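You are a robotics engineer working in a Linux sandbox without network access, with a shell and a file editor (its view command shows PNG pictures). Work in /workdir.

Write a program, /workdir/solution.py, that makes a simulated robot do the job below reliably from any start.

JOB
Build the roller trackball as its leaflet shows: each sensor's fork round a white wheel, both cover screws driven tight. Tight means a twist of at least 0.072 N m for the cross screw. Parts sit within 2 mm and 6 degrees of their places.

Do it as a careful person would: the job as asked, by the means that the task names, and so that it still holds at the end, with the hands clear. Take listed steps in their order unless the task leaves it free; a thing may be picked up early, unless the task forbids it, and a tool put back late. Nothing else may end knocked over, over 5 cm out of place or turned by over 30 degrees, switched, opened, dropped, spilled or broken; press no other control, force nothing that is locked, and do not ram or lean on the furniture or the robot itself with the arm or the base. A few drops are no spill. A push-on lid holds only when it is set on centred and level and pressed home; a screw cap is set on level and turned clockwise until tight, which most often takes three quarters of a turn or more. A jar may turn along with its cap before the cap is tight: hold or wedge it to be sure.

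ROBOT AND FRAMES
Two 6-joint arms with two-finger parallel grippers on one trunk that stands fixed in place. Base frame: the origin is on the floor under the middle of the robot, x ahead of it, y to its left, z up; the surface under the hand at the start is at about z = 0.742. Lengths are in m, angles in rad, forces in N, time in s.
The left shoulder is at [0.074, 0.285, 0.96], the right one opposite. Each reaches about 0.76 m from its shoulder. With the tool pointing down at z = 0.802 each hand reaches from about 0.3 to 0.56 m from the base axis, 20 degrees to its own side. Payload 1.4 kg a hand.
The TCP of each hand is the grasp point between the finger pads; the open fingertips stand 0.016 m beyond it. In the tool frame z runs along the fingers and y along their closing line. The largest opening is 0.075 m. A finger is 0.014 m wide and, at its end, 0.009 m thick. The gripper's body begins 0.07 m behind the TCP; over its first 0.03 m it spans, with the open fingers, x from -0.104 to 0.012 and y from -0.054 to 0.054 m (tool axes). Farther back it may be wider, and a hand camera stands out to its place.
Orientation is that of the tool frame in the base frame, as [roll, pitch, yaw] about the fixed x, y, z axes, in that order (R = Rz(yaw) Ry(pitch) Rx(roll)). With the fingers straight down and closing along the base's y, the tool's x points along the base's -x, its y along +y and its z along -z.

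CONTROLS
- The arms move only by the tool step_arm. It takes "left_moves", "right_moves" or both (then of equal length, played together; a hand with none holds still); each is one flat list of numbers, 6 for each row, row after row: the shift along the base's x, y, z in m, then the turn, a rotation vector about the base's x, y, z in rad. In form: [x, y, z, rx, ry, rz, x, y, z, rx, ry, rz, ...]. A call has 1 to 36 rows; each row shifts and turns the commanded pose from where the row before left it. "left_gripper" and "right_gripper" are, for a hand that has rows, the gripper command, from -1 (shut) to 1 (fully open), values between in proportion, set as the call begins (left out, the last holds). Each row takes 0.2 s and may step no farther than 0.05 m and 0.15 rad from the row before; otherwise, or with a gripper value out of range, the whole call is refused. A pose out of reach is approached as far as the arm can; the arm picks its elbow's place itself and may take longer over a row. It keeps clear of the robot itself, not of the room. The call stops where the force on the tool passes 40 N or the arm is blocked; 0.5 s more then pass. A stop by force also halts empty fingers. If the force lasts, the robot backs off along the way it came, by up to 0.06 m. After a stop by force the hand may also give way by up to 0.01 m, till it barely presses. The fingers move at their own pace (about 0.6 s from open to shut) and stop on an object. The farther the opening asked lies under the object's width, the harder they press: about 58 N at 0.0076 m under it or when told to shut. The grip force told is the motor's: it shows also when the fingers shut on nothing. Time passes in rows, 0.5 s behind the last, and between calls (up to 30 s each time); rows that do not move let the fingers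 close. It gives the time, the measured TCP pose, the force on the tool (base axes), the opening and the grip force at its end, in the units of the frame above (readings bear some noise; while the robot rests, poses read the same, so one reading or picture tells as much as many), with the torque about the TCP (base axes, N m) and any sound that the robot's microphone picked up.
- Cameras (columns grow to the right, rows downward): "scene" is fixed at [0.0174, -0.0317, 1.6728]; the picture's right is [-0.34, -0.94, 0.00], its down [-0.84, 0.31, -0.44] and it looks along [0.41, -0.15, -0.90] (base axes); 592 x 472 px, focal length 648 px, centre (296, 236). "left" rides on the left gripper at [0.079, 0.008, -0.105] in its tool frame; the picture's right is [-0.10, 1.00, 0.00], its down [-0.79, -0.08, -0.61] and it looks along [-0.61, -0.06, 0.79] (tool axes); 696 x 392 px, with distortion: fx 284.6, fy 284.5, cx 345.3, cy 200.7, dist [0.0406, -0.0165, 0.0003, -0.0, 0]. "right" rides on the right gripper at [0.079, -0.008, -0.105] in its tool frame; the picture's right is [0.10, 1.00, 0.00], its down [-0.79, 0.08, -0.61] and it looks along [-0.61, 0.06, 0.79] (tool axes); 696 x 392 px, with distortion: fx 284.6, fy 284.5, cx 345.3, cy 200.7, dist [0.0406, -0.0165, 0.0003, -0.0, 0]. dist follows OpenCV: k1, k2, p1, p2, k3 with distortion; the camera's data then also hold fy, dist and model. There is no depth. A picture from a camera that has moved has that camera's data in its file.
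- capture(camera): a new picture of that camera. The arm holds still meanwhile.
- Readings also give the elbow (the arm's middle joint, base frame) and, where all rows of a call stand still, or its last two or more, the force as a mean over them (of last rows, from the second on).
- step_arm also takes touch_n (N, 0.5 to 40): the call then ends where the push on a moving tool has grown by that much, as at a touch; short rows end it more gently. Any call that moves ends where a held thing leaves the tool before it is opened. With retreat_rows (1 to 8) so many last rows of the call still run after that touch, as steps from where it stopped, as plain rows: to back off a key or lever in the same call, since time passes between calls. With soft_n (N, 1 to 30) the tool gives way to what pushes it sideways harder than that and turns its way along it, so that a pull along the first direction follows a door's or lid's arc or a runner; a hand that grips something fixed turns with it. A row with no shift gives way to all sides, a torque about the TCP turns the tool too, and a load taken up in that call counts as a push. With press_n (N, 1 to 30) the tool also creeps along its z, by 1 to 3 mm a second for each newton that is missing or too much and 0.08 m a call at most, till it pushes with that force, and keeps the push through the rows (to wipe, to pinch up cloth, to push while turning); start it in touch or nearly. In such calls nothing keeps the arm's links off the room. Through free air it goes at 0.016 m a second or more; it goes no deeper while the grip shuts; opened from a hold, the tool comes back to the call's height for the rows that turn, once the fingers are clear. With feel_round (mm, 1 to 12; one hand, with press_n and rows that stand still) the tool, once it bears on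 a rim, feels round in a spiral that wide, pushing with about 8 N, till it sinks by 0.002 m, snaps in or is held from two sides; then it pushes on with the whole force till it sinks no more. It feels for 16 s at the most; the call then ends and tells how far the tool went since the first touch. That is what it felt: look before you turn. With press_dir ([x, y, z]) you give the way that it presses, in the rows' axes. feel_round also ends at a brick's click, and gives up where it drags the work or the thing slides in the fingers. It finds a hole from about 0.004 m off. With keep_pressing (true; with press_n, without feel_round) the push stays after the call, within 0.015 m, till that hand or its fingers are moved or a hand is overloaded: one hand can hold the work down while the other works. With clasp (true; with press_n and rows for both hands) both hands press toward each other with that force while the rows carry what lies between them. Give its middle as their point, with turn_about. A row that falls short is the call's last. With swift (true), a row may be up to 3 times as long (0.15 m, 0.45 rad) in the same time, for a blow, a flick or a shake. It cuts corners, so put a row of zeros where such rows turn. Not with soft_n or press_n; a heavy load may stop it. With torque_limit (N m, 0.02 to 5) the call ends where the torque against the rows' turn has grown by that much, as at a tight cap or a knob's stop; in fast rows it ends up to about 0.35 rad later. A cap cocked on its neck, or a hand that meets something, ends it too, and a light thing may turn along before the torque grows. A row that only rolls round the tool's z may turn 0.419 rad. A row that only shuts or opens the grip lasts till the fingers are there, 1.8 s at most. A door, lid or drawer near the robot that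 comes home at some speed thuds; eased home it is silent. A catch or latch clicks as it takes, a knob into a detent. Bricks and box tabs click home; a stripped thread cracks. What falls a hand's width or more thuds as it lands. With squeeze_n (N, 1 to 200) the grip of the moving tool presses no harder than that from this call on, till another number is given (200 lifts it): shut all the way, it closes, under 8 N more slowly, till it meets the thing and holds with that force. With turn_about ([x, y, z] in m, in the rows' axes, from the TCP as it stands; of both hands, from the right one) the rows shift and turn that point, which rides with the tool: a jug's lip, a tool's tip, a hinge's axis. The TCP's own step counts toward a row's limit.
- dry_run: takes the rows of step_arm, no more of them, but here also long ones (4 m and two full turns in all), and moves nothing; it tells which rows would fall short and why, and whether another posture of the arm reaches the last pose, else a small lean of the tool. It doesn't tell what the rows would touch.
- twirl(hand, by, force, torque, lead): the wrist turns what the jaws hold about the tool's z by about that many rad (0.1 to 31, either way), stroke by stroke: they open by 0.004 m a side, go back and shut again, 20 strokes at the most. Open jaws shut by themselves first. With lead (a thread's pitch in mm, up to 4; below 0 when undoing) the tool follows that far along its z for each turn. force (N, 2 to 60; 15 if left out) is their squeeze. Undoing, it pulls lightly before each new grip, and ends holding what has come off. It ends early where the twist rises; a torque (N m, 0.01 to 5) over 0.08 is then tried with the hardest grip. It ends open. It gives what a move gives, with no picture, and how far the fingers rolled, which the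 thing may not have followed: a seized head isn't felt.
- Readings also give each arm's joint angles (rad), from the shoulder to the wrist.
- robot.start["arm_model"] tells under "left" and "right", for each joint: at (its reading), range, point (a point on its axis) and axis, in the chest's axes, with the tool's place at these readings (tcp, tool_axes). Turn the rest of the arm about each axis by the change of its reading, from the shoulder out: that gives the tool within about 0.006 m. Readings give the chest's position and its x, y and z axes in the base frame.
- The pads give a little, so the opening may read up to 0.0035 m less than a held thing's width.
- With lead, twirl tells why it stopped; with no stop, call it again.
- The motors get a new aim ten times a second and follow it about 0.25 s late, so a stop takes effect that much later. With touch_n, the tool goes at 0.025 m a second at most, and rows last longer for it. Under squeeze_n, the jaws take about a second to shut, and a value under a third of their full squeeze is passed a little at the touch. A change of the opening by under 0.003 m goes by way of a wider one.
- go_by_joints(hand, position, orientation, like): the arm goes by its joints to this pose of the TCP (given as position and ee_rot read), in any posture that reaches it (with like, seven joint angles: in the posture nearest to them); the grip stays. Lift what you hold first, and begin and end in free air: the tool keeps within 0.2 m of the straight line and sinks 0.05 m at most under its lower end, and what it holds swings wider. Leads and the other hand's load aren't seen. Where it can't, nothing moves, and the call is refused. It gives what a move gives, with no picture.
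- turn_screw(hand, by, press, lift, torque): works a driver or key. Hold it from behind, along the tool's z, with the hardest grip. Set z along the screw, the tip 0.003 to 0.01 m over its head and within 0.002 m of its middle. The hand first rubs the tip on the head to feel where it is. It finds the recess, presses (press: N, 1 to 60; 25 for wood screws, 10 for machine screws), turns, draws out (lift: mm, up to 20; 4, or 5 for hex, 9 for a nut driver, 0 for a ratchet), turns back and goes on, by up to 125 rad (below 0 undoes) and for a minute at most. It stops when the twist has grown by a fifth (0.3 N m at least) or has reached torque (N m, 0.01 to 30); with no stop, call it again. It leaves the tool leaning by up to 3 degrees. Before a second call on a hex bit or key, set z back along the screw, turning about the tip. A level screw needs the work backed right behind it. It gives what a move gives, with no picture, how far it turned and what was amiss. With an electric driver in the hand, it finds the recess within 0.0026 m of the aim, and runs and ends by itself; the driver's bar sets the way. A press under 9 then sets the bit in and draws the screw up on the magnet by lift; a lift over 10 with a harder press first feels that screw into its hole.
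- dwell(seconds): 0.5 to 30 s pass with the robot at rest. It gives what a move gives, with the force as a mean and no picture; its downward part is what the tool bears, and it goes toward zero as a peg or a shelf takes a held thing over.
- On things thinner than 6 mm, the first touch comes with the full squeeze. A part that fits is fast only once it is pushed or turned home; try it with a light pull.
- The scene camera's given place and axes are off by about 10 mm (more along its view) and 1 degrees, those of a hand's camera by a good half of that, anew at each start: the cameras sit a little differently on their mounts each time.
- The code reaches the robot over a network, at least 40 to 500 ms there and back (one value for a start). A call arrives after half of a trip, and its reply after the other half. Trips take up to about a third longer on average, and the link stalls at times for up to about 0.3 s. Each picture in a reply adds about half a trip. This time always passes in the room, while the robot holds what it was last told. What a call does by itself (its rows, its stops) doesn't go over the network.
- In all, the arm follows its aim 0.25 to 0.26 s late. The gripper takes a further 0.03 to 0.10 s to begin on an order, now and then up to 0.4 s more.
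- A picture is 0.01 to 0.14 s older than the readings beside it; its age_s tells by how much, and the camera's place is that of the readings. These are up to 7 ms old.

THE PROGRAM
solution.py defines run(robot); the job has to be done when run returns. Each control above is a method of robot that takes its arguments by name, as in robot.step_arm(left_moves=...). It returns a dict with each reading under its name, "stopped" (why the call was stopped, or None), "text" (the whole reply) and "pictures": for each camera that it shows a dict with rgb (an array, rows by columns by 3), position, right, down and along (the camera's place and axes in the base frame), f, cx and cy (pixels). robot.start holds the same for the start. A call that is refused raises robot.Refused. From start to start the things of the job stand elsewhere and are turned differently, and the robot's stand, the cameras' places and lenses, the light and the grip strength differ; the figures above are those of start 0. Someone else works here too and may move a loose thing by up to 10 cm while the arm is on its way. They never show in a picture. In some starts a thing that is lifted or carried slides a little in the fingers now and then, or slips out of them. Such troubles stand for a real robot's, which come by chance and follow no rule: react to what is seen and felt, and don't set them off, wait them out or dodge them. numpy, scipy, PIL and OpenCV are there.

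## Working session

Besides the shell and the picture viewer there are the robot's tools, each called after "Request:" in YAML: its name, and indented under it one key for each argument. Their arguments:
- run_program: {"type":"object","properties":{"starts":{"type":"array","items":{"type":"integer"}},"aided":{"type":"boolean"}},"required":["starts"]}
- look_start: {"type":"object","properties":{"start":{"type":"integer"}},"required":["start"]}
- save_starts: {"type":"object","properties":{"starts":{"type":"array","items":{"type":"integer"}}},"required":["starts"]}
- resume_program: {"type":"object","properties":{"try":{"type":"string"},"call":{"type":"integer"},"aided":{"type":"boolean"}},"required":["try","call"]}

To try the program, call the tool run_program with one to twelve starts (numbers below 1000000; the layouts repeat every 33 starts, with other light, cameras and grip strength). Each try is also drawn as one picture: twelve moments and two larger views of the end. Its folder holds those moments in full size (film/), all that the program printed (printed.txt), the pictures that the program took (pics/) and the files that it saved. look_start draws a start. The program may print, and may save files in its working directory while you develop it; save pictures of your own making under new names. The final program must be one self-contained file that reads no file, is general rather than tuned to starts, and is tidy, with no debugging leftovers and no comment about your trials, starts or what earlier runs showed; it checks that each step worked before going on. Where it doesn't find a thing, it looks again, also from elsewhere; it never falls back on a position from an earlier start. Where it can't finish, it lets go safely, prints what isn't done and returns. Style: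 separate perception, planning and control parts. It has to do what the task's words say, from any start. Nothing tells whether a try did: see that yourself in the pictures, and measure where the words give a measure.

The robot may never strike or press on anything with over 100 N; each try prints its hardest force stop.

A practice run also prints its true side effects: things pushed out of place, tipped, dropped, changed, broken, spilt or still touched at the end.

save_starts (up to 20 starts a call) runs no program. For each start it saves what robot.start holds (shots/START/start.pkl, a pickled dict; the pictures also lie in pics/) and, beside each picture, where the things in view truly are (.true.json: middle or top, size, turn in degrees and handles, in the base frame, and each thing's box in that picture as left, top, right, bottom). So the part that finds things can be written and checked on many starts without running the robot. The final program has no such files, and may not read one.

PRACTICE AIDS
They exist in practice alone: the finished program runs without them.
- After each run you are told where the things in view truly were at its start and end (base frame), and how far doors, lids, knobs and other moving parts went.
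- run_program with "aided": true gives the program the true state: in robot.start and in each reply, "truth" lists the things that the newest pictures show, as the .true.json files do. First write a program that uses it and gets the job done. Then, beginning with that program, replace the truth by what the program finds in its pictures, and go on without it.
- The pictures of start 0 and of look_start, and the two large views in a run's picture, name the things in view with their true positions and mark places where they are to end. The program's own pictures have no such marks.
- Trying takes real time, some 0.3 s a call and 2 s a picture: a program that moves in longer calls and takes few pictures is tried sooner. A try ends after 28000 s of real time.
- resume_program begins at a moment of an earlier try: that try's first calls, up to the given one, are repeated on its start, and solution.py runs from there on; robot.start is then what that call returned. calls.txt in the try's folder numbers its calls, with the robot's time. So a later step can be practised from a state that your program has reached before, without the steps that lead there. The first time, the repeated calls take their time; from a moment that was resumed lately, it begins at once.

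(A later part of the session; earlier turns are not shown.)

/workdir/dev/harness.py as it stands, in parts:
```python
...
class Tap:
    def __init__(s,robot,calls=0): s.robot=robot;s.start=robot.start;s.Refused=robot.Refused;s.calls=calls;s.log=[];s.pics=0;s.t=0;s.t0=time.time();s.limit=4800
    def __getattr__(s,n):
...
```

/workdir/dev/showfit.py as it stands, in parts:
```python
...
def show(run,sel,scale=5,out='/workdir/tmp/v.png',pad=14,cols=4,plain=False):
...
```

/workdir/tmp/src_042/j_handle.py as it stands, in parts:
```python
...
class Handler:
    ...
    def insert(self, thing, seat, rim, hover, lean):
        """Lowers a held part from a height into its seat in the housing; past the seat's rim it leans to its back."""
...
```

Request:
run_program:
  starts: [207,209,214,215,219,220,222,223,227,202,203,206]

```text
start 207: the program ran to its end; ended at 1741 s after 854 calls; force stops 0; side effects: none; picture: runs/048_start207/film.png
truly, at the start (base frame, m): trackball housing middle [0.364, -0.132, 0.762], turned -180.0 degrees; encoder roller middle [0.523, -0.022, 0.76], turned -91.0 degrees; encoder roller middle [0.522, -0.073, 0.76], turned -91.0 degrees; brass idler roller middle [0.515, -0.123, 0.76], turned -91.0 degrees; optical fork sensor middle [0.471, -0.323, 0.756], turned 10.0 degrees; optical fork sensor middle [0.561, -0.308, 0.756], turned 146.0 degrees; red ball middle [0.55, -0.193, 0.775], turned 89.0 degrees; trackball cover middle [0.343, -0.284, 0.757], turned -75.0 degrees; cross screw middle [0.486, -0.169, 0.758], turned 89.0 degrees; cross screw middle [0.485, -0.211, 0.758], turned 89.0 degrees; blue screwdriver middle [0.338, 0.006, 0.757], turned 16.0 degrees; green plug middle [0.258, 0.131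, 0.748], turned -90.0 degrees; red plug middle [0.303, 0.131, 0.748], turned -90.0 degrees; blue plug middle [0.348, 0.131, 0.748], turned -90.0 degrees; yellow plug middle [0.393, 0.131, 0.748], turned -90.0 degrees; white trackball middle [0.467, -0.385, 0.76], turned 64.0 degrees
truly, at the end (base frame, m): trackball housing middle [0.333, -0.126, 0.762], turned 30.0 degrees; red ball middle [0.334, -0.126, 0.779], turned 123.0 degrees; trackball cover middle [0.333, -0.126, 0.779], turned 30.0 degrees; cross screw middle [0.39, -0.141, 0.78], turned 139.0 degrees; cross screw middle [0.277, -0.111, 0.78], turned 103.0 degrees; white trackball middle [0.467, -0.385, 0.76], turned 64.0 degrees; yellow parts tray middle [0.467, -0.385, 0.75], turned 64.0 degrees; green plug middle [0.258, 0.131, 0.748], turned -90.0 degrees; red plug middle [0.303, 0.131, 0.748], turned -90.0 degrees; blue plug middle [0.348, 0.131, 0.748], turned -90.0 degrees; yellow plug middle [0.393, 0.131, 0.748], turned -90.0 degrees; blue screwdriver middle [0.338, 0.005, 0.757], turned 16.0 degrees; roller rest middle [0.527, -0.113, 0.751], turned -91.0 degrees
reached the end: 854 calls, 145 pictures, t 1741, real 3868

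start 209: the program ran to its end; ended at 1881 s after 928 calls; force stops 0; side effects: none; picture: runs/048_start209/film.png
truly, at the start (base frame, m): trackball housing middle [0.525, -0.326, 0.762], turned 118.0 degrees; encoder roller middle [0.537, 0.023, 0.76], turned -96.0 degrees; encoder roller middle [0.531, -0.028, 0.76], turned -96.0 degrees; brass idler roller middle [0.52, -0.078, 0.76], turned -96.0 degrees; optical fork sensor middle [0.341, -0.016, 0.756], turned -149.0 degrees; optical fork sensor middle [0.318, -0.071, 0.756], turned -42.0 degrees; red ball middle [0.542, -0.137, 0.779], turned -101.0 degrees; trackball cover middle [0.393, -0.175, 0.757], turned -90.0 degrees; cross screw middle [0.487, -0.121, 0.758], turned 84.0 degrees; cross screw middle [0.482, -0.163, 0.758], turned 84.0 degrees; white trackball middle [0.318, -0.316, 0.76], turned 106.0 degrees; yellow parts tray middle [0.318, -0.316, 0.75], turned 106.0 degrees; green plug middle [0.308, 0.231, 0.748], turned -90.0 degrees; red plug middle [0.353, 0.231, 0.748], turned -90.0 degrees; blue plug middle [0.398, 0.231, 0.748], turned -90.0 degrees; yellow plug middle [0.443, 0.231, 0.748], turned -90.0 degrees
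truly, at the end (base frame, m): trackball housing middle [0.346, -0.158, 0.762], turned 13.0 degrees; red ball middle [0.346, -0.158, 0.78], turned -113.0 degrees; trackball cover middle [0.347, -0.158, 0.779], turned 13.0 degrees; cross screw middle [0.297, -0.128, 0.78], turned 112.0 degrees; white trackball middle [0.318, -0.316, 0.76], turned 106.0 degrees; yellow parts tray middle [0.318, -0.316, 0.75], turned 106.0 degrees; red plug middle [0.353, 0.231, 0.748], turned -90.0 degrees; blue plug middle [0.398, 0.231, 0.748], turned -90.0 degrees; yellow plug middle [0.443, 0.231, 0.748], turned -90.0 degrees; blue screwdriver middle [0.391, 0.12, 0.757], turned -7.0 degrees; roller rest middle [0.533, -0.069, 0.751], turned -96.0 degrees
#280 put the cover on: stopped in row 12 (right hand): the held thing left the tool; the commanded pose is now the measured one
#874 put the screwdriver back: stopped in row 19 (left hand): the held thing left the tool; the commanded pose is now the measured one
reached the end: 928 calls, 181 pictures, t 1881, real 4164

start 214: the program ran to its end; ended at 1963 s after 916 calls; force stops 0; side effects: none; picture: runs/048_start214/film.png
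truly, at the start (base frame, m): trackball housing middle [0.253, -0.01, 0.762], turned 2.0 degrees; encoder roller middle [0.461, 0.095, 0.76], turned -88.0 degrees; encoder roller middle [0.463, 0.044, 0.76], turned -88.0 degrees; brass idler roller middle [0.459, -0.007, 0.76], turned -88.0 degrees; optical fork sensor middle [0.412, 0.154, 0.756], turned 46.0 degrees; optical fork sensor middle [0.188, -0.134, 0.756], turned -34.0 degrees; red ball middle [0.497, -0.074, 0.775], turned 92.0 degrees; trackball cover middle [0.32, -0.191, 0.757], turned -87.0 degrees; cross screw middle [0.432, -0.054, 0.758], turned 92.0 degrees; cross screw middle [0.434, -0.096, 0.758], turned 92.0 degrees; blue screwdriver middle [0.283, 0.11, 0.757], turned 16.0 degrees; blue plug middle [0.298, 0.231, 0.748], turned -90.0 degrees; yellow plug middle [0.343, 0.231, 0.748], turned -90.0 degrees; red plug middle [0.253, 0.231, 0.748], turned -90.0 degrees; green plug middle [0.208, 0.231, 0.748], turned -90.0 degrees; white trackball middle [0.349, -0.298, 0.76], turned 101.0 degrees
truly, at the end (base frame, m): trackball housing middle [0.327, -0.044, 0.762], turned -14.0 degrees; red ball middle [0.327, -0.044, 0.779], turned -154.0 degrees; trackball cover middle [0.327, -0.044, 0.779], turned -14.0 degrees; cross screw middle [0.357, -0.094, 0.78], turned 12.0 degrees; cross screw middle [0.298, 0.006, 0.78], turned 74.0 degrees; white trackball middle [0.349, -0.298, 0.76], turned 101.0 degrees; yellow parts tray middle [0.349, -0.298, 0.75], turned 101.0 degrees; red plug middle [0.253, 0.231, 0.748], turned -90.0 degrees; blue plug middle [0.298, 0.231, 0.748], turned -90.0 degrees; green plug middle [0.208, 0.231, 0.748], turned -90.0 degrees; yellow plug middle [0.343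, 0.231, 0.748], turned -90.0 degrees; blue screwdriver middle [0.286, 0.111, 0.757], turned 16.0 degrees; wiring chart middle [0.669, 0.425, 0.875], turned -90.0 degrees
reached the end: 916 calls, 161 pictures, t 1962, real 4425

start 215: the program ran to its end; ended at 2090 s after 918 calls; force stops 0; side effects: none; picture: runs/048_start215/film.png
truly, at the start (base frame, m): trackball housing middle [0.363, -0.061, 0.762], turned -83.0 degrees; encoder roller middle [0.564, 0.039, 0.76], turned -90.0 degrees; encoder roller middle [0.564, -0.012, 0.76], turned -90.0 degrees; brass idler roller middle [0.559, -0.063, 0.76], turned -89.0 degrees; optical fork sensor middle [0.477, -0.11, 0.756], turned -115.0 degrees; optical fork sensor middle [0.436, -0.391, 0.756], turned -172.0 degrees; red ball middle [0.595, -0.131, 0.775], turned 91.0 degrees; trackball cover middle [0.378, -0.224, 0.757], turned -67.0 degrees; cross screw middle [0.531, -0.11, 0.758], turned 91.0 degrees; cross screw middle [0.532, -0.152, 0.758], turned 91.0 degrees; white trackball middle [0.352, -0.343, 0.76], turned 87.0 degrees; yellow parts tray middle [0.352, -0.343, 0.75], turned 87.0 degrees; blue screwdriver middle [0.388, 0.039, 0.757], turned 0.0 degrees; green plug middle [0.308, 0.181, 0.748], turned -90.0 degrees; red plug middle [0.353, 0.181, 0.748], turned -90.0 degrees; blue plug middle [0.398, 0.181, 0.748], turned -90.0 degrees
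truly, at the end (base frame, m): trackball housing middle [0.347, -0.094, 0.762], turned -53.0 degrees; red ball middle [0.347, -0.094, 0.78], turned 20.0 degrees; trackball cover middle [0.347, -0.094, 0.779], turned -53.0 degrees; cross screw middle [0.338, -0.151, 0.78], turned 173.0 degrees; cross screw middle [0.355, -0.036, 0.78], turned -166.0 degrees; white trackball middle [0.352, -0.343, 0.76], turned 87.0 degrees; yellow parts tray middle [0.352, -0.343, 0.75], turned 87.0 degrees; green plug middle [0.308, 0.181, 0.748], turned -90.0 degrees; red plug middle [0.353, 0.181, 0.748], turned -90.0 degrees; blue plug middle [0.398, 0.181, 0.748], turned -90.0 degrees; yellow plug middle [0.443, 0.181, 0.748], turned -90.0 degrees
reached the end: 918 calls, 157 pictures, t 2090, real 4641

start 219: the program ran to its end; ended at 1859 s after 884 calls; force stops 0; side effects: none; picture: runs/048_start219/film.png
truly, at the start (base frame, m): trackball housing middle [0.304, -0.028, 0.762], turned 156.0 degrees; encoder roller middle [0.461, 0.099, 0.76], turned -87.0 degrees; encoder roller middle [0.463, 0.048, 0.76], turned -87.0 degrees; brass idler roller middle [0.46, -0.003, 0.76], turned -87.0 degrees; optical fork sensor middle [0.542, 0.194, 0.756], turned -127.0 degrees; optical fork sensor middle [0.533, -0.15, 0.756], turned 170.0 degrees; red ball middle [0.5, -0.069, 0.775], turned 93.0 degrees; trackball cover middle [0.317, -0.182, 0.757], turned -89.0 degrees; cross screw middle [0.435, -0.051, 0.758], turned 93.0 degrees; cross screw middle [0.437, -0.093, 0.758], turned 93.0 degrees; blue screwdriver middle [0.296, 0.106, 0.757], turned -7.0 degrees; blue plug middle [0.298, 0.231, 0.748], turned -90.0 degrees; red plug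 middle [0.253, 0.231, 0.748], turned -90.0 degrees; yellow plug middle [0.343, 0.231, 0.748], turned -90.0 degrees; roller rest middle [0.472, 0.007, 0.751], turned -87.0 degrees; white trackball middle [0.374, -0.34, 0.76], turned 118.0 degrees
truly, at the end (base frame, m): trackball housing middle [0.34, -0.056, 0.762], turned 6.0 degrees; red ball middle [0.34, -0.056, 0.779], turned 155.0 degrees; trackball cover middle [0.34, -0.056, 0.779], turned 6.0 degrees; cross screw middle [0.385, -0.092, 0.78], turned 11.0 degrees; cross screw middle [0.295, -0.019, 0.78], turned 96.0 degrees; white trackball middle [0.374, -0.34, 0.76], turned 118.0 degrees; yellow parts tray middle [0.374, -0.34, 0.75], turned 118.0 degrees; red plug middle [0.253, 0.231, 0.748], turned -90.0 degrees; blue plug middle [0.298, 0.231, 0.748], turned -90.0 degrees; yellow plug middle [0.343, 0.231, 0.748], turned -90.0 degrees; blue screwdriver middle [0.295, 0.107, 0.757], turned -7.0 degrees; wiring chart middle [0.669, 0.425, 0.875], turned -90.0 degrees
reached the end: 884 calls, 149 pictures, t 1859, real 4261

start 220: the program ran to its end; ended at 1926 s after 923 calls; force stops 0; side effects: none; picture: runs/048_start220/film.png
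truly, at the start (base frame, m): trackball housing middle [0.276, -0.02, 0.762], turned 0.0 degrees; encoder roller middle [0.439, 0.147, 0.76], turned -92.0 degrees; encoder roller middle [0.437, 0.096, 0.76], turned -92.0 degrees; brass idler roller middle [0.429, 0.045, 0.76], turned -92.0 degrees; optical fork sensor middle [0.33, -0.192, 0.756], turned 47.0 degrees; optical fork sensor middle [0.458, -0.236, 0.756], turned -59.0 degrees; red ball middle [0.463, -0.025, 0.775], turned 88.0 degrees; trackball cover middle [0.215, -0.179, 0.757], turned 179.0 degrees; cross screw middle [0.4, 0.0, 0.758], turned 88.0 degrees; cross screw middle [0.398, -0.042, 0.758], turned 88.0 degrees; blue screwdriver middle [0.241, 0.11, 0.757], turned -11.0 degrees; blue plug middle [0.248, 0.231, 0.748], turned -90.0 degrees; yellow plug middle [0.293, 0.231, 0.748], turned -90.0 degrees; trackball leaflet middle [0.628, -0.1, 0.875], turned -93.0 degrees; roller rest middle [0.442, 0.054, 0.751], turned -92.0 degrees
truly, at the end (base frame, m): trackball housing middle [0.33, -0.095, 0.762], turned 15.0 degrees; red ball middle [0.33, -0.095, 0.779], turned 66.0 degrees; trackball cover middle [0.33, -0.094, 0.779], turned -165.0 degrees; cross screw middle [0.38, -0.124, 0.78], turned 97.0 degrees; cross screw middle [0.279, -0.066, 0.78], turned 93.0 degrees; blue plug middle [0.248, 0.231, 0.748], turned -90.0 degrees; yellow plug middle [0.293, 0.231, 0.748], turned -90.0 degrees; red plug middle [0.203, 0.231, 0.748], turned -90.0 degrees; blue screwdriver middle [0.239, 0.107, 0.757], turned -11.0 degrees; wiring chart middle [0.619, 0.425, 0.875], turned -90.0 degrees
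reached the end: 923 calls, 163 pictures, t 1926, real 4428

start 222: the program ran to its end; ended at 2060 s after 951 calls; force stops 0; side effects: none; picture: runs/048_start222/film.png
truly, at the start (base frame, m): trackball housing middle [0.226, -0.097, 0.762], turned 22.0 degrees; encoder roller middle [0.43, 0.076, 0.76], turned -90.0 degrees; encoder roller middle [0.43, 0.025, 0.76], turned -90.0 degrees; brass idler roller middle [0.425, -0.026, 0.76], turned -90.0 degrees; optical fork sensor middle [0.214, -0.256, 0.756], turned -109.0 degrees; optical fork sensor middle [0.428, -0.166, 0.756], turned -171.0 degrees; red ball middle [0.461, -0.094, 0.775], turned 90.0 degrees; trackball cover middle [0.365, -0.302, 0.757], turned 138.0 degrees; cross screw middle [0.397, -0.072, 0.758], turned 90.0 degrees; cross screw middle [0.397, -0.114, 0.758], turned 90.0 degrees; white trackball middle [0.181, -0.373, 0.76], turned 70.0 degrees; yellow parts tray middle [0.181, -0.373, 0.75], turned 70.0 degrees; yellow plug middle [0.293, 0.181, 0.748], turned -90.0 degrees; blue plug middle [0.248, 0.181, 0.748], turned -90.0 degrees; red plug middle [0.203, 0.181, 0.748], turned -90.0 degrees; wiring chart middle [0.619, 0.375, 0.875], turned -90.0 degrees
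truly, at the end (base frame, m): trackball housing middle [0.317, -0.139, 0.762], turned 38.0 degrees; red ball middle [0.317, -0.139, 0.779], turned 113.0 degrees; trackball cover middle [0.317, -0.139, 0.779], turned -142.0 degrees; cross screw middle [0.374, -0.146, 0.78], turned 64.0 degrees; cross screw middle [0.259, -0.132, 0.78], turned 95.0 degrees; white trackball middle [0.181, -0.373, 0.76], turned 70.0 degrees; yellow parts tray middle [0.181, -0.373, 0.75], turned 70.0 degrees; blue plug middle [0.248, 0.181, 0.748], turned -90.0 degrees; yellow plug middle [0.293, 0.181, 0.748], turned -90.0 degrees; red plug middle [0.203, 0.181, 0.748], turned -90.0 degrees; wiring chart middle [0.619, 0.375, 0.875], turned -90.0 degrees; trackball leaflet middle [0.622, -0.146, 0.875], turned -92.0 degrees; roller rest middle [0.437, -0.016, 0.751], turned -89.0 degrees; blue screwdriver middle [0.246, 0.037, 0.757], turned -12.0 degrees
#361 put the screws in: right hand out of reach, approached as far as the arm can: row 6 (row 6: the arm would meet the other arm; shor
#403 drive the screws tight: the right hand does not see the screwdriver where it is offered
reached the end: 951 calls, 161 pictures, t 2060, real 4689

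start 223: the program ran to its end; ended at 525 s after 251 calls; force stops 0; side effects: none; picture: runs/048_start223/film.png
truly, at the start (base frame, m): trackball housing middle [0.336, -0.076, 0.762], turned -66.0 degrees; encoder roller middle [0.563, 0.069, 0.76], turned -92.0 degrees; encoder roller middle [0.561, 0.018, 0.76], turned -92.0 degrees; brass idler roller middle [0.553, -0.033, 0.76], turned -92.0 degrees; optical fork sensor middle [0.441, -0.075, 0.756], turned 128.0 degrees; optical fork sensor middle [0.549, -0.33, 0.756], turned -16.0 degrees; red ball middle [0.586, -0.102, 0.775], turned -99.0 degrees; trackball cover middle [0.413, -0.232, 0.757], turned -93.0 degrees; cross screw middle [0.523, -0.078, 0.758], turned 88.0 degrees; cross screw middle [0.521, -0.12, 0.758], turned 88.0 degrees; blue screwdriver middle [0.383, 0.042, 0.757], turned 1.0 degrees; green plug middle [0.308, 0.181, 0.748], turned -90.0 degrees; red plug middle [0.353, 0.181, 0.748], turned -90.0 degrees; blue plug middle [0.398, 0.181, 0.748], turned -90.0 degrees; yellow plug middle [0.443, 0.181, 0.748], turned -90.0 degrees; white trackball middle [0.486, -0.383, 0.76], turned 98.0 degrees
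truly, at the end (base frame, m): trackball housing middle [0.341, -0.07, 0.762], turned 9.0 degrees; encoder roller middle [0.342, -0.045, 0.76], turned -81.0 degrees; encoder roller middle [0.318, -0.08, 0.76], turned 11.0 degrees; brass idler roller middle [0.36, -0.084, 0.76], turned -36.0 degrees; optical fork sensor middle [0.307, -0.102, 0.762], turned 99.0 degrees; optical fork sensor middle [0.53, -0.403, 0.752], turned -28.0 degrees; red ball middle [0.586, -0.103, 0.775], turned -99.0 degrees; trackball cover middle [0.413, -0.232, 0.757], turned -93.0 degrees; cross screw middle [0.523, -0.078, 0.758], turned 88.0 degrees; cross screw middle [0.521, -0.12, 0.758], turned 88.0 degrees; white trackball middle [0.486, -0.383, 0.76], turned 98.0 degrees; yellow parts tray middle [0.486, -0.383, 0.75], turned 98.0 degrees; green plug middle [0.308, 0.181, 0.748], turned -90.0 degrees; red plug middle [0.353, 0.181, 0.748], turned -90.0 degrees; blue plug middle [0.398, 0.181, 0.748], turned -90.0 degrees; yellow plug middle [0.443, 0.181, 0.748], turned -90.0 degrees
#164 fit the sensors: the sensor 2 is not where it was expected
#247 fit the sensors: there is no room or reach to move the sensor 2
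#247 fit the sensors: there is no room or reach to move the sensor 2
#251 fit the sensors: there is no room or reach to move the sensor 2
#251 fit the sensors: there is no room or reach to move the sensor 2
#251 fit the sensors: there is no room or reach to move the sensor 2
FAILED in 4 fit the sensors RuntimeError('gave up') call 251

start 227: the program ran to its end; ended at 1393 s after 763 calls; force stops 0; side effects: none; picture: runs/048_start227/film.png
truly, at the start (base frame, m): trackball housing middle [0.341, -0.01, 0.762], turned 82.0 degrees; encoder roller middle [0.527, 0.167, 0.76], turned -90.0 degrees; encoder roller middle [0.527, 0.116, 0.76], turned -90.0 degrees; brass idler roller middle [0.521, 0.065, 0.76], turned -90.0 degrees; optical fork sensor middle [0.524, -0.203, 0.756], turned 140.0 degrees; optical fork sensor middle [0.499, -0.327, 0.756], turned -174.0 degrees; red ball middle [0.556, -0.004, 0.775], turned 90.0 degrees; trackball cover middle [0.391, -0.159, 0.757], turned 174.0 degrees; cross screw middle [0.492, 0.019, 0.758], turned 90.0 degrees; cross screw middle [0.492, -0.023, 0.758], turned 90.0 degrees; blue screwdriver middle [0.359, 0.086, 0.757], turned 1.0 degrees; red plug middle [0.303, 0.231, 0.748], turned -90.0 degrees; green plug middle [0.258, 0.231, 0.748], turned -90.0 degrees; blue plug middle [0.348, 0.231, 0.748], turned -90.0 degrees; yellow plug middle [0.393, 0.231, 0.748], turned -90.0 degrees; white trackball middle [0.287, -0.242, 0.76], turned 90.0 degrees
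truly, at the end (base frame, m): trackball housing middle [0.346, -0.019, 0.762], turned 7.0 degrees; red ball middle [0.346, -0.019, 0.78], turned 35.0 degrees; trackball cover middle [0.346, -0.019, 0.779], turned -173.0 degrees; cross screw middle [0.492, 0.019, 0.758], turned 90.0 degrees; cross screw middle [0.492, -0.023, 0.758], turned 90.0 degrees; white trackball middle [0.287, -0.242, 0.76], turned 90.0 degrees; yellow parts tray middle [0.287, -0.242, 0.75], turned 90.0 degrees; green plug middle [0.258, 0.231, 0.748], turned -90.0 degrees; red plug middle [0.303, 0.231, 0.748], turned -90.0 degrees; blue plug middle [0.348, 0.231, 0.748], turned -90.0 degrees; yellow plug middle [0.393, 0.231, 0.748], turned -90.0 degrees; blue screwdriver middle [0.359, 0.086, 0.757], turned 1.0 degrees
#52 place the housing: stopped in row 10 (right hand): the held thing left the tool; the commanded pose is now the measured one
#96 place the housing: stopped in row 10 (right hand): the held thing left the tool; the commanded pose is now the measured one
#441 put the screws in: the rest is not where it was expected
#475 put the screws in: the rest is not where it was expected
#509 put the screws in: the rest is not where it was expected
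#545 put the screws in: the rest is not where it was expected
FAILED in 7 put the screws in RuntimeError('gave up') call 763

start 202: the program ran to its end; ended at 1805 s after 938 calls; force stops 0; side effects: none; picture: runs/048_start202/film.png
truly, at the start (base frame, m): trackball housing middle [0.375, -0.088, 0.762], turned 4.0 degrees; encoder roller middle [0.512, 0.114, 0.76], turned -86.0 degrees; encoder roller middle [0.515, 0.063, 0.76], turned -86.0 degrees; brass idler roller middle [0.513, 0.012, 0.76], turned -86.0 degrees; optical fork sensor middle [0.269, -0.303, 0.756], turned 30.0 degrees; optical fork sensor middle [0.515, -0.226, 0.756], turned 1.0 degrees; red ball middle [0.554, -0.054, 0.775], turned 94.0 degrees; trackball cover middle [0.381, -0.235, 0.757], turned -91.0 degrees; cross screw middle [0.488, -0.036, 0.758], turned 94.0 degrees; cross screw middle [0.491, -0.078, 0.758], turned 94.0 degrees; blue screwdriver middle [0.332, 0.034, 0.757], turned 12.0 degrees; red plug middle [0.303, 0.181, 0.748], turned -90.0 degrees; blue plug middle [0.348, 0.181, 0.748], turned -90.0 degrees; green plug middle [0.258, 0.181, 0.748], turned -90.0 degrees; yellow plug middle [0.393, 0.181, 0.748], turned -90.0 degrees; white trackball middle [0.311, -0.368, 0.76], turned 123.0 degrees
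truly, at the end (base frame, m): trackball housing middle [0.374, -0.088, 0.762], turned 3.0 degrees; red ball middle [0.374, -0.088, 0.78], turned 65.0 degrees; trackball cover middle [0.374, -0.088, 0.779], turned 3.0 degrees; cross screw middle [0.331, -0.049, 0.78], turned -16.0 degrees; cross screw middle [0.418, -0.126, 0.78], turned 174.0 degrees; white trackball middle [0.311, -0.368, 0.76], turned 123.0 degrees; yellow parts tray middle [0.311, -0.368, 0.75], turned 123.0 degrees; green plug middle [0.258, 0.181, 0.748], turned -90.0 degrees; red plug middle [0.303, 0.181, 0.748], turned -90.0 degrees; blue plug middle [0.348, 0.181, 0.748], turned -90.0 degrees; yellow plug middle [0.393, 0.181, 0.748], turned -90.0 degrees; blue screwdriver middle [0.332, 0.034, 0.757], turned 12.0 degrees
reached the end: 938 calls, 159 pictures, t 1804, real 4341

start 203: the program ran to its end; ended at 855 s after 488 calls; force stops 0; side effects: none; picture: runs/048_start203/film.png
truly, at the start (base frame, m): trackball housing middle [0.321, -0.067, 0.762], turned 17.0 degrees; encoder roller middle [0.526, 0.083, 0.76], turned -89.0 degrees; encoder roller middle [0.527, 0.032, 0.76], turned -89.0 degrees; brass idler roller middle [0.523, -0.019, 0.76], turned -89.0 degrees; optical fork sensor middle [0.454, -0.176, 0.756], turned 133.0 degrees; optical fork sensor middle [0.48, -0.218, 0.756], turned -64.0 degrees; red ball middle [0.56, -0.086, 0.775], turned 91.0 degrees; trackball cover middle [0.326, -0.235, 0.757], turned -95.0 degrees; cross screw middle [0.496, -0.066, 0.758], turned 91.0 degrees; cross screw middle [0.497, -0.108, 0.758], turned 91.0 degrees; blue screwdriver middle [0.33, 0.074, 0.757], turned -22.0 degrees; red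 plug middle [0.303, 0.181, 0.748], turned -90.0 degrees; blue plug middle [0.348, 0.181, 0.748], turned -90.0 degrees; green plug middle [0.258, 0.181, 0.748], turned -90.0 degrees; yellow plug middle [0.393, 0.181, 0.748], turned -90.0 degrees; white trackball middle [0.306, -0.369, 0.76], turned 119.0 degrees
truly, at the end (base frame, m): trackball housing middle [0.321, -0.066, 0.762], turned 17.0 degrees; encoder roller middle [0.319, -0.041, 0.76], turned -73.0 degrees; encoder roller middle [0.299, -0.079, 0.76], turned -163.0 degrees; brass idler roller middle [0.342, -0.078, 0.76], turned -28.0 degrees; optical fork sensor middle [0.292, -0.103, 0.762], turned 107.0 degrees; optical fork sensor middle [0.335, -0.022, 0.762], turned 16.0 degrees; red ball middle [0.321, -0.066, 0.779], turned 92.0 degrees; trackball cover middle [0.326, -0.235, 0.757], turned -95.0 degrees; cross screw middle [0.496, -0.065, 0.758], turned 91.0 degrees; cross screw middle [0.497, -0.107, 0.758], turned 91.0 degrees; roller rest middle [0.534, -0.009, 0.751], turned -89.0 degrees; blue screwdriver middle [0.33, 0.074, 0.757], turned -22.0 degrees; yellow plug middle [0.393, 0.181, 0.748], turned -90.0 degrees; white trackball middle [0.306, -0.369, 0.76], turned 119.0 degrees; blue plug middle [0.348, 0.181, 0.748], turned -90.0 degrees; yellow parts tray middle [0.306, -0.369, 0.75], turned 119.0 degrees
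#193 fit the encoder rollers: the encoder roller 1 does not go into its seat
#356 put the cover on: no clear way for the left hand
#361 put the cover on: no clear way for the left hand
#366 put the cover on: no clear way for the left hand
#383 put the cover on: no clear way for the left hand
#398 put the cover on: no clear way for the left hand
FAILED in 6 put the cover on RuntimeError('gave up') call 488

start 206: the program ran to its end; ended at 2130 s after 998 calls; force stops 0; side effects: none; picture: runs/048_start206/film.png
truly, at the start (base frame, m): trackball housing middle [0.375, -0.112, 0.762], turned 80.0 degrees; encoder roller middle [0.511, 0.003, 0.76], turned -85.0 degrees; encoder roller middle [0.516, -0.048, 0.76], turned -85.0 degrees; brass idler roller middle [0.515, -0.099, 0.76], turned -85.0 degrees; optical fork sensor middle [0.425, -0.228, 0.756], turned 44.0 degrees; optical fork sensor middle [0.473, -0.258, 0.756], turned 13.0 degrees; red ball middle [0.557, -0.164, 0.775], turned 95.0 degrees; trackball cover middle [0.297, -0.277, 0.757], turned 10.0 degrees; cross screw middle [0.491, -0.148, 0.758], turned 95.0 degrees; cross screw middle [0.495, -0.19, 0.758], turned 95.0 degrees; blue screwdriver middle [0.328, 0.018, 0.757], turned 5.0 degrees; green plug middle [0.258, 0.131, 0.748], turned -90.0 degrees; red plug middle [0.303, 0.131, 0.748], turned -90.0 degrees; blue plug middle [0.348, 0.131, 0.748], turned -90.0 degrees; yellow plug middle [0.393, 0.131, 0.748], turned -90.0 degrees; white trackball middle [0.454, -0.393, 0.76], turned 83.0 degrees
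truly, at the end (base frame, m): trackball housing middle [0.348, -0.101, 0.762], turned 21.0 degrees; red ball middle [0.348, -0.101, 0.779], turned 117.0 degrees; trackball cover middle [0.348, -0.101, 0.779], turned 21.0 degrees; cross screw middle [0.401, -0.124, 0.78], turned 13.0 degrees; cross screw middle [0.295, -0.077, 0.78], turned 133.0 degrees; white trackball middle [0.454, -0.393, 0.76], turned 83.0 degrees; yellow parts tray middle [0.454, -0.393, 0.75], turned 83.0 degrees; green plug middle [0.258, 0.131, 0.748], turned -90.0 degrees; red plug middle [0.303, 0.131, 0.748], turned -90.0 degrees; blue plug middle [0.348, 0.131, 0.748], turned -90.0 degrees; yellow plug middle [0.393, 0.131, 0.748], turned -90.0 degrees; blue screwdriver middle [0.328, 0.017, 0.757], turned 5.0 degrees; roller rest middle [0.526, -0.089, 0.751], turned -84.0 degrees
#252 put the cover on: the cover is not where it was expected
reached the end: 998 calls, 169 pictures, t 2130, real 4605
```

```bash
cd /workdir; sed -i 's/s.limit=4800/s.limit=6000/' dev/harness.py
echo 227; awk '/^== 7/{p=1} p' runs/048_start227/trace.txt | head -12 | cut -c1-140; grep "obs rest" runs/048_start227/trace.txt | awk '{printf "%s %s %s %s | ", $1,$4,$5,$6}' | cut -c1-900; echo; echo 203;  awk '/^== 6/{p=1} p' runs/048_start203/trace.txt | head -24 | cut -c1-170
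```

```text
227
== 7 put the screws in (call 436, t 828, real 1777)
  take screw 2 right tool z [-0.0, -0.0, -1.0] x [-0.25, 0.97, 0.0]
  #438 l move16 err [1.0 1.6 -1.4 0.2 0.0 -0.0] at [251.  421.6 978.6]
  #440 r move17 err [1.1 -0.5 -1.3 -0.2 0.1 -0.1] at [497.7 -23.8 810.4]
  #441 obs housing ok 0.77 n346 [-4.1 -2.1 -4.4 -0.5 1.1 -0.3]
  #441 obs rest FAIL 0.11 n42 [0.6 0.3 0.1 0.0 -0.0 -0.1]
!! #441 put the screws in: the rest is not where it was expected
   in fit_all > fit_one_of > take > locate
  #443 r move25 err [-0.4 -0.5 0.3 -0.1 0.2 -0.2] at [ 254.7 -339.9  970.3]
  #446 r move6 err [0.6 -0.0 -1.2 -0.1 -0.2 -0.3] at [ 335.3 -340.2  970.8]
  #449 r move6 err [1.3 0.3 -0.8 -0.0 -0.0 -0.2] at [ 415.1 -340.7  973.2]
  #452 r move11 err [0.8 -0.1 0.1 -0.0 -0.1 -0.1] at [ 414.8 -129.3  973.8]
#8 ok 0.73 n1080 | #11 ok 0.75 n750 | #14 ok 0.75 n1089 | #17 ok 0.75 n897 | #28 ok 0.74 n1056 | #31 ok 0.71 n1100 | #36 ok 0.73 n723 | #45 ok 0.83 n514 | #47 ok 0.88 n462 | #64 ok 0.84 n837 | #67 ok 0.82 n800 | #70 ok 0.83 n538 | #81 ok 0.81 n758 | #84 ok 0.75 n720 | #89 ok 0.84 n564 | #102 ok 0.85 n619 | #105 ok 0.88 n460 | #111 ok 0.77 n718 | #114 ok 0.77 n685 | #117 ok 0.72 n394 | #125 ok 0.80 n664 | #128 ok 0.75 n745 | #133 ok 0.65 n416 | #155 ok 0.72 n686 | #157 ok 0.76 n688 | #171 ok 0.89 n686 | #174 ok 0.89 n688 | #182 ok 0.88 n689 | #187 ok 0.75 n706 | #189 ok 0.76 n612 | #202 ok 0.88 n811 | #205 ok 0.87 n814 | #211 ok 0.87 n545 | #212 ok 0.88 n823 | #217 ok 0.83 n850 | #219 ok 0.83 n832 | #272 ok 0.88 n793 | #275 ok 0.93 n792 | #285 ok 0.91 n854 | #302 ok 0.86 n700 | #305 ok 0.87 n702 | #312 ok 0.87 n702 | #315 ok 0.86 n700 | #321 ok 0.86 n700 | #324 ok 0.86 n696 | #328 ok 0.86

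203
== 6 put the cover on (call 351, t 788, real 1659)
  take cover right tool z [-0.0, -0.0, -1.0] x [-1.0, 0.07, 0.0]
  #352 DRY left hand would fall short: (row 1: joint 4 at its end (1 is at the shoulder); short by 0.022 m an
  #353 DRY left hand would fall short: (row 1: joint 4 at its end (1 is at the shoulder); short by 0.019 m an
  #354 DRY left hand would fall short: (row 1: joint 4 at its end (1 is at the shoulder); short by 0.019 m an
  #355 DRY left hand would fall short: (row 1: joint 4 at its end (1 is at the shoulder); short by 0.019 m an
  #356 DRY left hand would fall short: (row 1: joint 4 at its end (1 is at the shoulder); short by 0.019 m an
!! #356 put the cover on: no clear way for the left hand
   in close > fit_all > fit_one_of > take > use > park > travel
  take cover right tool z [-0.0, -0.0, -1.0] x [-1.0, 0.07, 0.0]
  #357 DRY left hand would fall short: (row 1: joint 4 at its end (1 is at the shoulder); short by 0.022 m an
  #358 DRY left hand would fall short: (row 1: joint 4 at its end (1 is at the shoulder); short by 0.019 m an
  #359 DRY left hand would fall short: (row 1: joint 4 at its end (1 is at the shoulder); short by 0.019 m an
  #360 DRY left hand would fall short: (row 1: joint 4 at its end (1 is at the shoulder); short by 0.019 m an
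  #361 DRY left hand would fall short: (row 1: joint 4 at its end (1 is at the shoulder); short by 0.019 m an
!! #361 put the cover on: no clear way for the left hand
   in close > fit_all > fit_one_of > take > use > park > travel
  take cover right tool z [-0.0, -0.0, -1.0] x [-1.0, 0.07, 0.0]
  #362 DRY left hand would fall short: (row 1: joint 4 at its end (1 is at the shoulder); short by 0.022 m an
  #363 DRY left hand would fall short: (row 1: joint 4 at its end (1 is at the shoulder); short by 0.019 m an
  #364 DRY left hand would fall short: (row 1: joint 4 at its end (1 is at the shoulder); short by 0.019 m an
  #365 DRY left hand would fall short: (row 1: joint 4 at its end (1 is at the shoulder); short by 0.019 m an
  #366 DRY left hand would fall short: (row 1: joint 4 at its end (1 is at the shoulder); short by 0.019 m an
!! #366 put the cover on: no clear way for the left hand
```

```bash
cd /workdir; echo 223; awk '/^== 4/{p=1} p' runs/048_start223/trace.txt | grep -v "obs \(rest\|cover\|screwdriver\|housing\)" | awk '/take sensor 2/{p=1} p' | head -32 | cut -c1-170
```

```text
223
  take sensor 2 right tool z [-0.0, -0.0, -1.0] x [-0.26, -0.97, 0.0]
  #161 l move24 err [-1.2 -0.6 0.7 -0.3 -0.0 0.0] at [248.8 419.4 980.7]
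  #163 r move19 err [0.1 -0.4 -0.7 -0.3 -0.3 0.1] at [ 543.5 -334.1  808.2]
  #164 obs sensor 2 FAIL 0.00 n0 [0.0 0.0 0.0 -0.0 0.0 0.0]
!! #164 fit the sensors: the sensor 2 is not where it was expected
   in fit_sensors > fit_all > fit_one_of > take > locate
  #165 r move5 err [2.6 -0.0 5.2 -0.1 -0.8 -0.1] at [ 547.2 -333.3  863.8]
  #167 r move17 err [0.1 1.0 -0.4 0.0 0.0 0.2] at [ 533.6 -331.5  820.7]
  #168 identify [ 543.9 -332.6  762. ] sensor 2 x1 0.29 - e0.17 [502.4 -389.5 743.1 -78.0 54.1 74.2] | 0.28 - e0.06 [495.0 -362.0 745.3 78.3 -54.9 80.8]
  #170 r move15 err [0.6 0.4 -0.1 0.0 0.2 0.4] at [ 246.5 -308.7  973.9]
  #173 r move6 err [-0.7 -0.5 -1.3 -0.1 0.5 0.1] at [ 323.1 -308.1  970.4]
  #176 r move6 err [-0.3 -0.8 -0.3 -0.3 0.4 0.2] at [ 401.9 -306.7  967.9]
  #179 r move11 err [0.1 -0.4 -1.3 -0.2 0.2 -0.1] at [405.  -99.2 966.5]
  #182 r move6 err [0.2 -0.3 -0.2 0.1 -0.2 0.1] at [ 327.  -100.3  959.4]
  #185 r move6 err [5.4 3.7 -1.4 1.4 -1.5 -0.1] at [254.1 -97.3 968.8]
  #188 r move13 err [0.8 0.2 0.0 -0.1 -0.2 -0.1] at [ 260.8 -339.8  980. ]
  #190 l move14 err [0.3 -0.9 -0.2 0.0 -0.0 -0.0] at [246.5 161.5 972.4]
  #193 l move6 err [0.9 -0.8 0.2 -0.1 -0.3 -0.1] at [325.7 161.5 959.4]
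  #196 l move6 err [2.5 -0.6 1.2 -0.1 -0.1 -0.1] at [406.6 161.4 966.5]
  #199 l move14 err [-0.3 -0.3 -0.5 -0.0 -0.2 0.2] at [249.7 419.7 979.5]
  #201 r move19 err [0.5 0.3 -0.6 -0.0 -0.2 0.1] at [ 520.2 -426.   828.6]
  #202 identify [ 519.7 -402.3  764. ] sensor 2 x1 0.98 - e0.99 [517.0 -418.5 765.2 30.8 135.5 89.5] | 0.94 - e0.95 [517.7 -419.8 760.0 26.5 124.5 107.1]
  #202 obs sensor 2 ok 1.09 n198 [-0.4 -0.5 -0.2 3.6 0.5 0.2]
  #204 r move31 err [-0.8 0.7 0.7 0.2 0.4 0.1] at [ 531.  -380.7  829.8]
  #205 identify [ 522.8 -407.3  755.3] sensor 2 x2 0.89 - e0.69 [515.8 -419.4 763.5 29.7 115.1 108.9] | 0.88 - e0.53 [516.8 -417.5 756.7 28.1 115.4 107.0]
  #205 obs sensor 2 ok 0.56 n66 [-0.1 -0.7 0.3 -0.2 -0.2 -2.0]
  #207 r move26 err [-0.2 -0.3 -0.2 0.2 -0.2 -0.3] at [ 519.7 -402.8  833.3]
  #208 identify [ 523.5 -405.5  759.1] sensor 2 x2 0.79 - e0.66 [522.5 -421.7 757.9 19.1 137.9 111.9] | 0.70 - e0.27 [518.3 -421.3 755.1 19.3 113.4 110.7]
  #208 obs sensor 2 ok 0.70 n123 [0.2 0.3 0.1 2.1 -1.4 0.1]
  take sensor 1 right tool z [0.0, -0.0, -1.0] x [-0.8, -0.6, -0.0]
  #210 r move18 err [-0.0 1.1 1.5 0.1 -0.1 0.2] at [429.4 -80.5 810.4]
  #211 obs sensor 1 ok 0.95 n108 [-0.1 0.1 0.0 -0.0 0.0 1.0]
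```

```bash
cd /workdir; python - <<'E'
import cv2,numpy as np
def im(r,c): return cv2.imread(f'runs/{r}/cap/{c}.png')
a=np.hstack([im('048_start223',164),im('048_start223',202)]);b=np.hstack([im('048_start227',441),im('048_start223',208)])
cv2.imwrite('tmp/v.png',np.vstack([a,b]))
E
grep -E "^  #(43[0-9]|4[4-9][0-9]) " runs/048_start227/trace.txt | grep -E "obs|move1[0-9]" | cut -c1-110 | head -30
```

```text
  #431 r move10 push err [0.2 0.1 -0.1 0.0 -0.1 0.0] at [349.3 -19.6 803.3]
  #435 obs screwdriver ok 0.63 n154 [0.4 -0.2 0.8 0.1 0.1 -0.2]
  #435 obs housing ok 0.62 n87 [0.4 -0.4 0.4 -0.0 -0.0 0.2]
  #436 obs screwdriver ok 0.70 n233 [-0.0 0.0 0.2 0.0 -0.0 0.0]
  #436 obs housing ok 0.85 n275 [-0.4 -0.8 0.5 -0.1 -0.0 -0.1]
  #438 l move16 err [1.0 1.6 -1.4 0.2 0.0 -0.0] at [251.  421.6 978.6]
  #440 r move17 err [1.1 -0.5 -1.3 -0.2 0.1 -0.1] at [497.7 -23.8 810.4]
  #441 obs housing ok 0.77 n346 [-4.1 -2.1 -4.4 -0.5 1.1 -0.3]
  #441 obs rest FAIL 0.11 n42 [0.6 0.3 0.1 0.0 -0.0 -0.1]
  #452 r move11 err [0.8 -0.1 0.1 -0.0 -0.1 -0.1] at [ 414.8 -129.3  973.8]
  #461 r move11 err [0.7 1.6 -0.7 0.1 -0.0 0.0] at [ 260.8 -338.4  979.3]
  #463 l move16 err [-1.1 -0.6 -1.2 -0.2 0.5 0.4] at [251.7 117.4 969.7]
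  #444 obs housing ok 0.80 n875 [-4.8 -0.7 -4.9 -0.2 0.6 0.3]
  #444 obs rest ok 0.88 n879 [-0.3 -0.0 1.0 0.2 -0.1 0.2]
  #444 obs screwdriver ok 0.83 n220 [0.1 -0.2 -0.2 -0.1 -0.1 0.0]
  #447 obs housing ok 0.70 n688 [1.4 -1.1 -1.5 -0.1 -0.1 -0.0]
  #447 obs rest ok 0.88 n1088 [-0.2 -0.1 0.4 0.1 -0.0 0.1]
  #447 obs screwdriver ok 0.84 n80 [0.2 -0.0 -0.1 -0.0 0.0 -0.0]
  #450 obs rest ok 0.87 n711 [1.4 -0.0 -1.6 -0.1 -0.1 -0.0]
  #453 obs rest ok 0.86 n985 [-0.1 1.9 2.4 0.2 0.1 -0.1]
  #456 obs housing ok 0.79 n850 [0.4 1.0 0.1 0.1 -0.1 0.0]
  #456 obs rest ok 0.87 n799 [-0.2 -0.1 0.4 0.0 0.0 0.1]
  #456 obs screwdriver ok 0.80 n263 [-0.0 -0.1 -0.0 -0.0 0.0 -0.0]
  #459 obs housing ok 0.81 n709 [-1.0 0.3 0.0 0.0 0.1 0.0]
  #459 obs rest ok 1.00 n85 [-0.0 -0.0 0.4 0.1 -0.0 0.1]
  #459 obs screwdriver ok 0.87 n224 [-0.0 -0.0 0.1 0.0 0.0 -0.0]
  #464 obs housing ok 0.90 n777 [-1.1 -0.8 -0.9 -0.0 -0.0 -0.3]
  #464 obs rest ok 0.94 n363 [-0.2 -0.0 0.8 0.1 -0.1 0.1]
  #464 obs screwdriver ok 0.90 n311 [0.1 -0.2 -0.1 -0.0 -0.0 -0.0]
  #467 obs housing ok 0.84 n914 [1.1 0.0 0.1 -0.1 -0.1 0.0]
```

View /workdir/tmp/v.png

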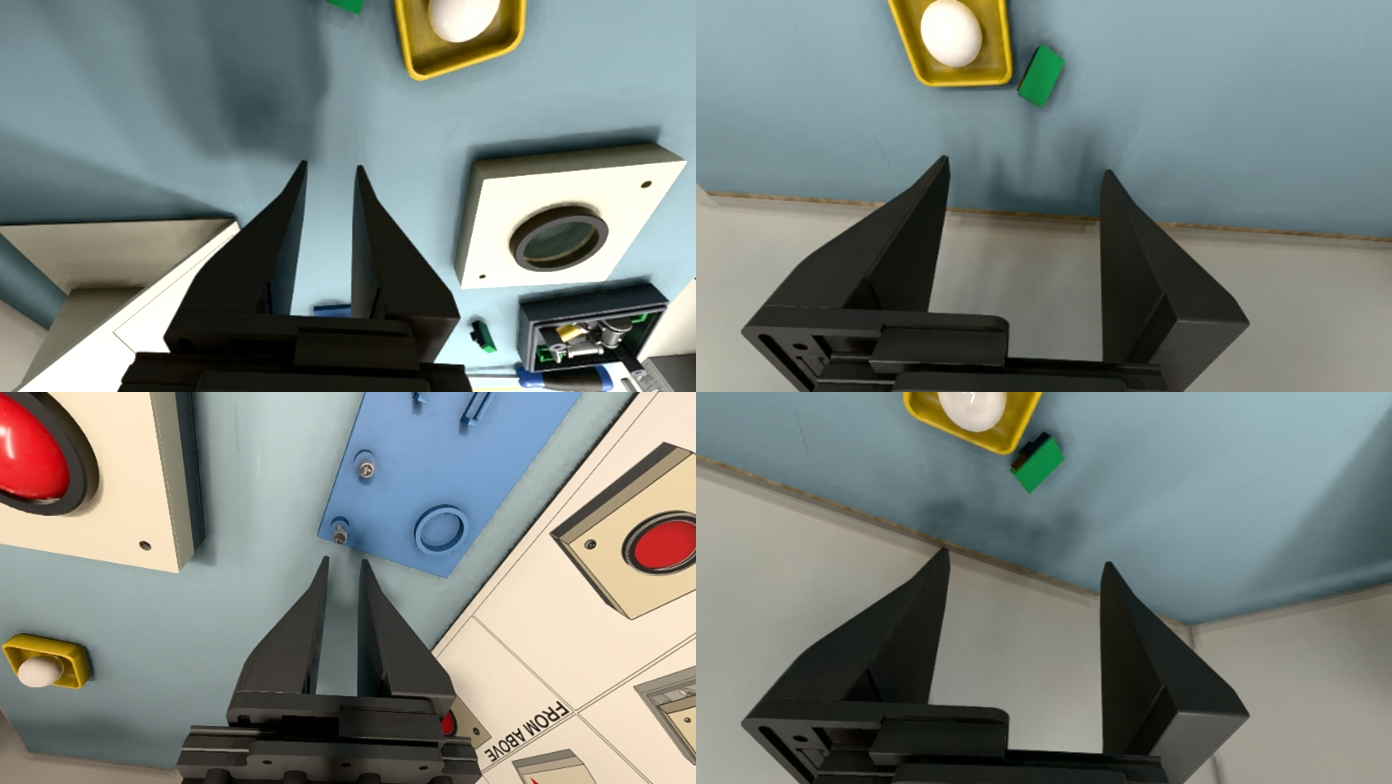

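```bash
cd /workdir; grep -B3 "^!! #\(475\|509\|545\|7[0-9][0-9]\)" runs/048_start227/trace.txt | cut -c1-110 | head -16; python - <<'E'
import sys;sys.path.insert(0,'/workdir/dev')
from showfit import *
show('048_start227',[('housing',441),('rest',441),('housing',475),('rest',475)],cols=4)
E
```

```text
  #474 r move26 err [-0.9 1.9 0.9 0.8 0.4 0.1] at [496.  -21.1 812.7]
  #475 obs housing ok 0.78 n369 [-2.8 -2.6 -3.8 -0.5 0.8 -0.3]
  #475 obs rest FAIL 0.10 n41 [0.4 0.2 0.1 0.0 -0.0 -0.1]
!! #475 put the screws in: the rest is not where it was expected
--
  #508 r move26 err [2.5 3.2 3.0 0.9 -0.3 0.0] at [499.6 -19.7 814.8]
  #509 obs housing ok 0.76 n349 [-3.9 -1.8 -3.0 -0.4 0.8 0.1]
  #509 obs rest FAIL 0.10 n40 [0.4 0.2 0.1 0.0 -0.0 -0.1]
!! #509 put the screws in: the rest is not where it was expected
--
  #544 r move26 err [0.5 0.4 1.5 0.2 -0.1 0.1] at [497.7 -22.3 813.3]
  #545 obs housing ok 0.78 n339 [-3.6 -0.3 -2.5 -0.3 0.8 -0.1]
  #545 obs rest FAIL 0.12 n42 [0.4 0.2 0.2 0.0 -0.0 -0.1]
!! #545 put the screws in: the rest is not where it was expected
--
  #724 r move26 err [1.3 1.9 0.6 0.8 0.3 0.1] at [498.9 -20.1 812.4]
```

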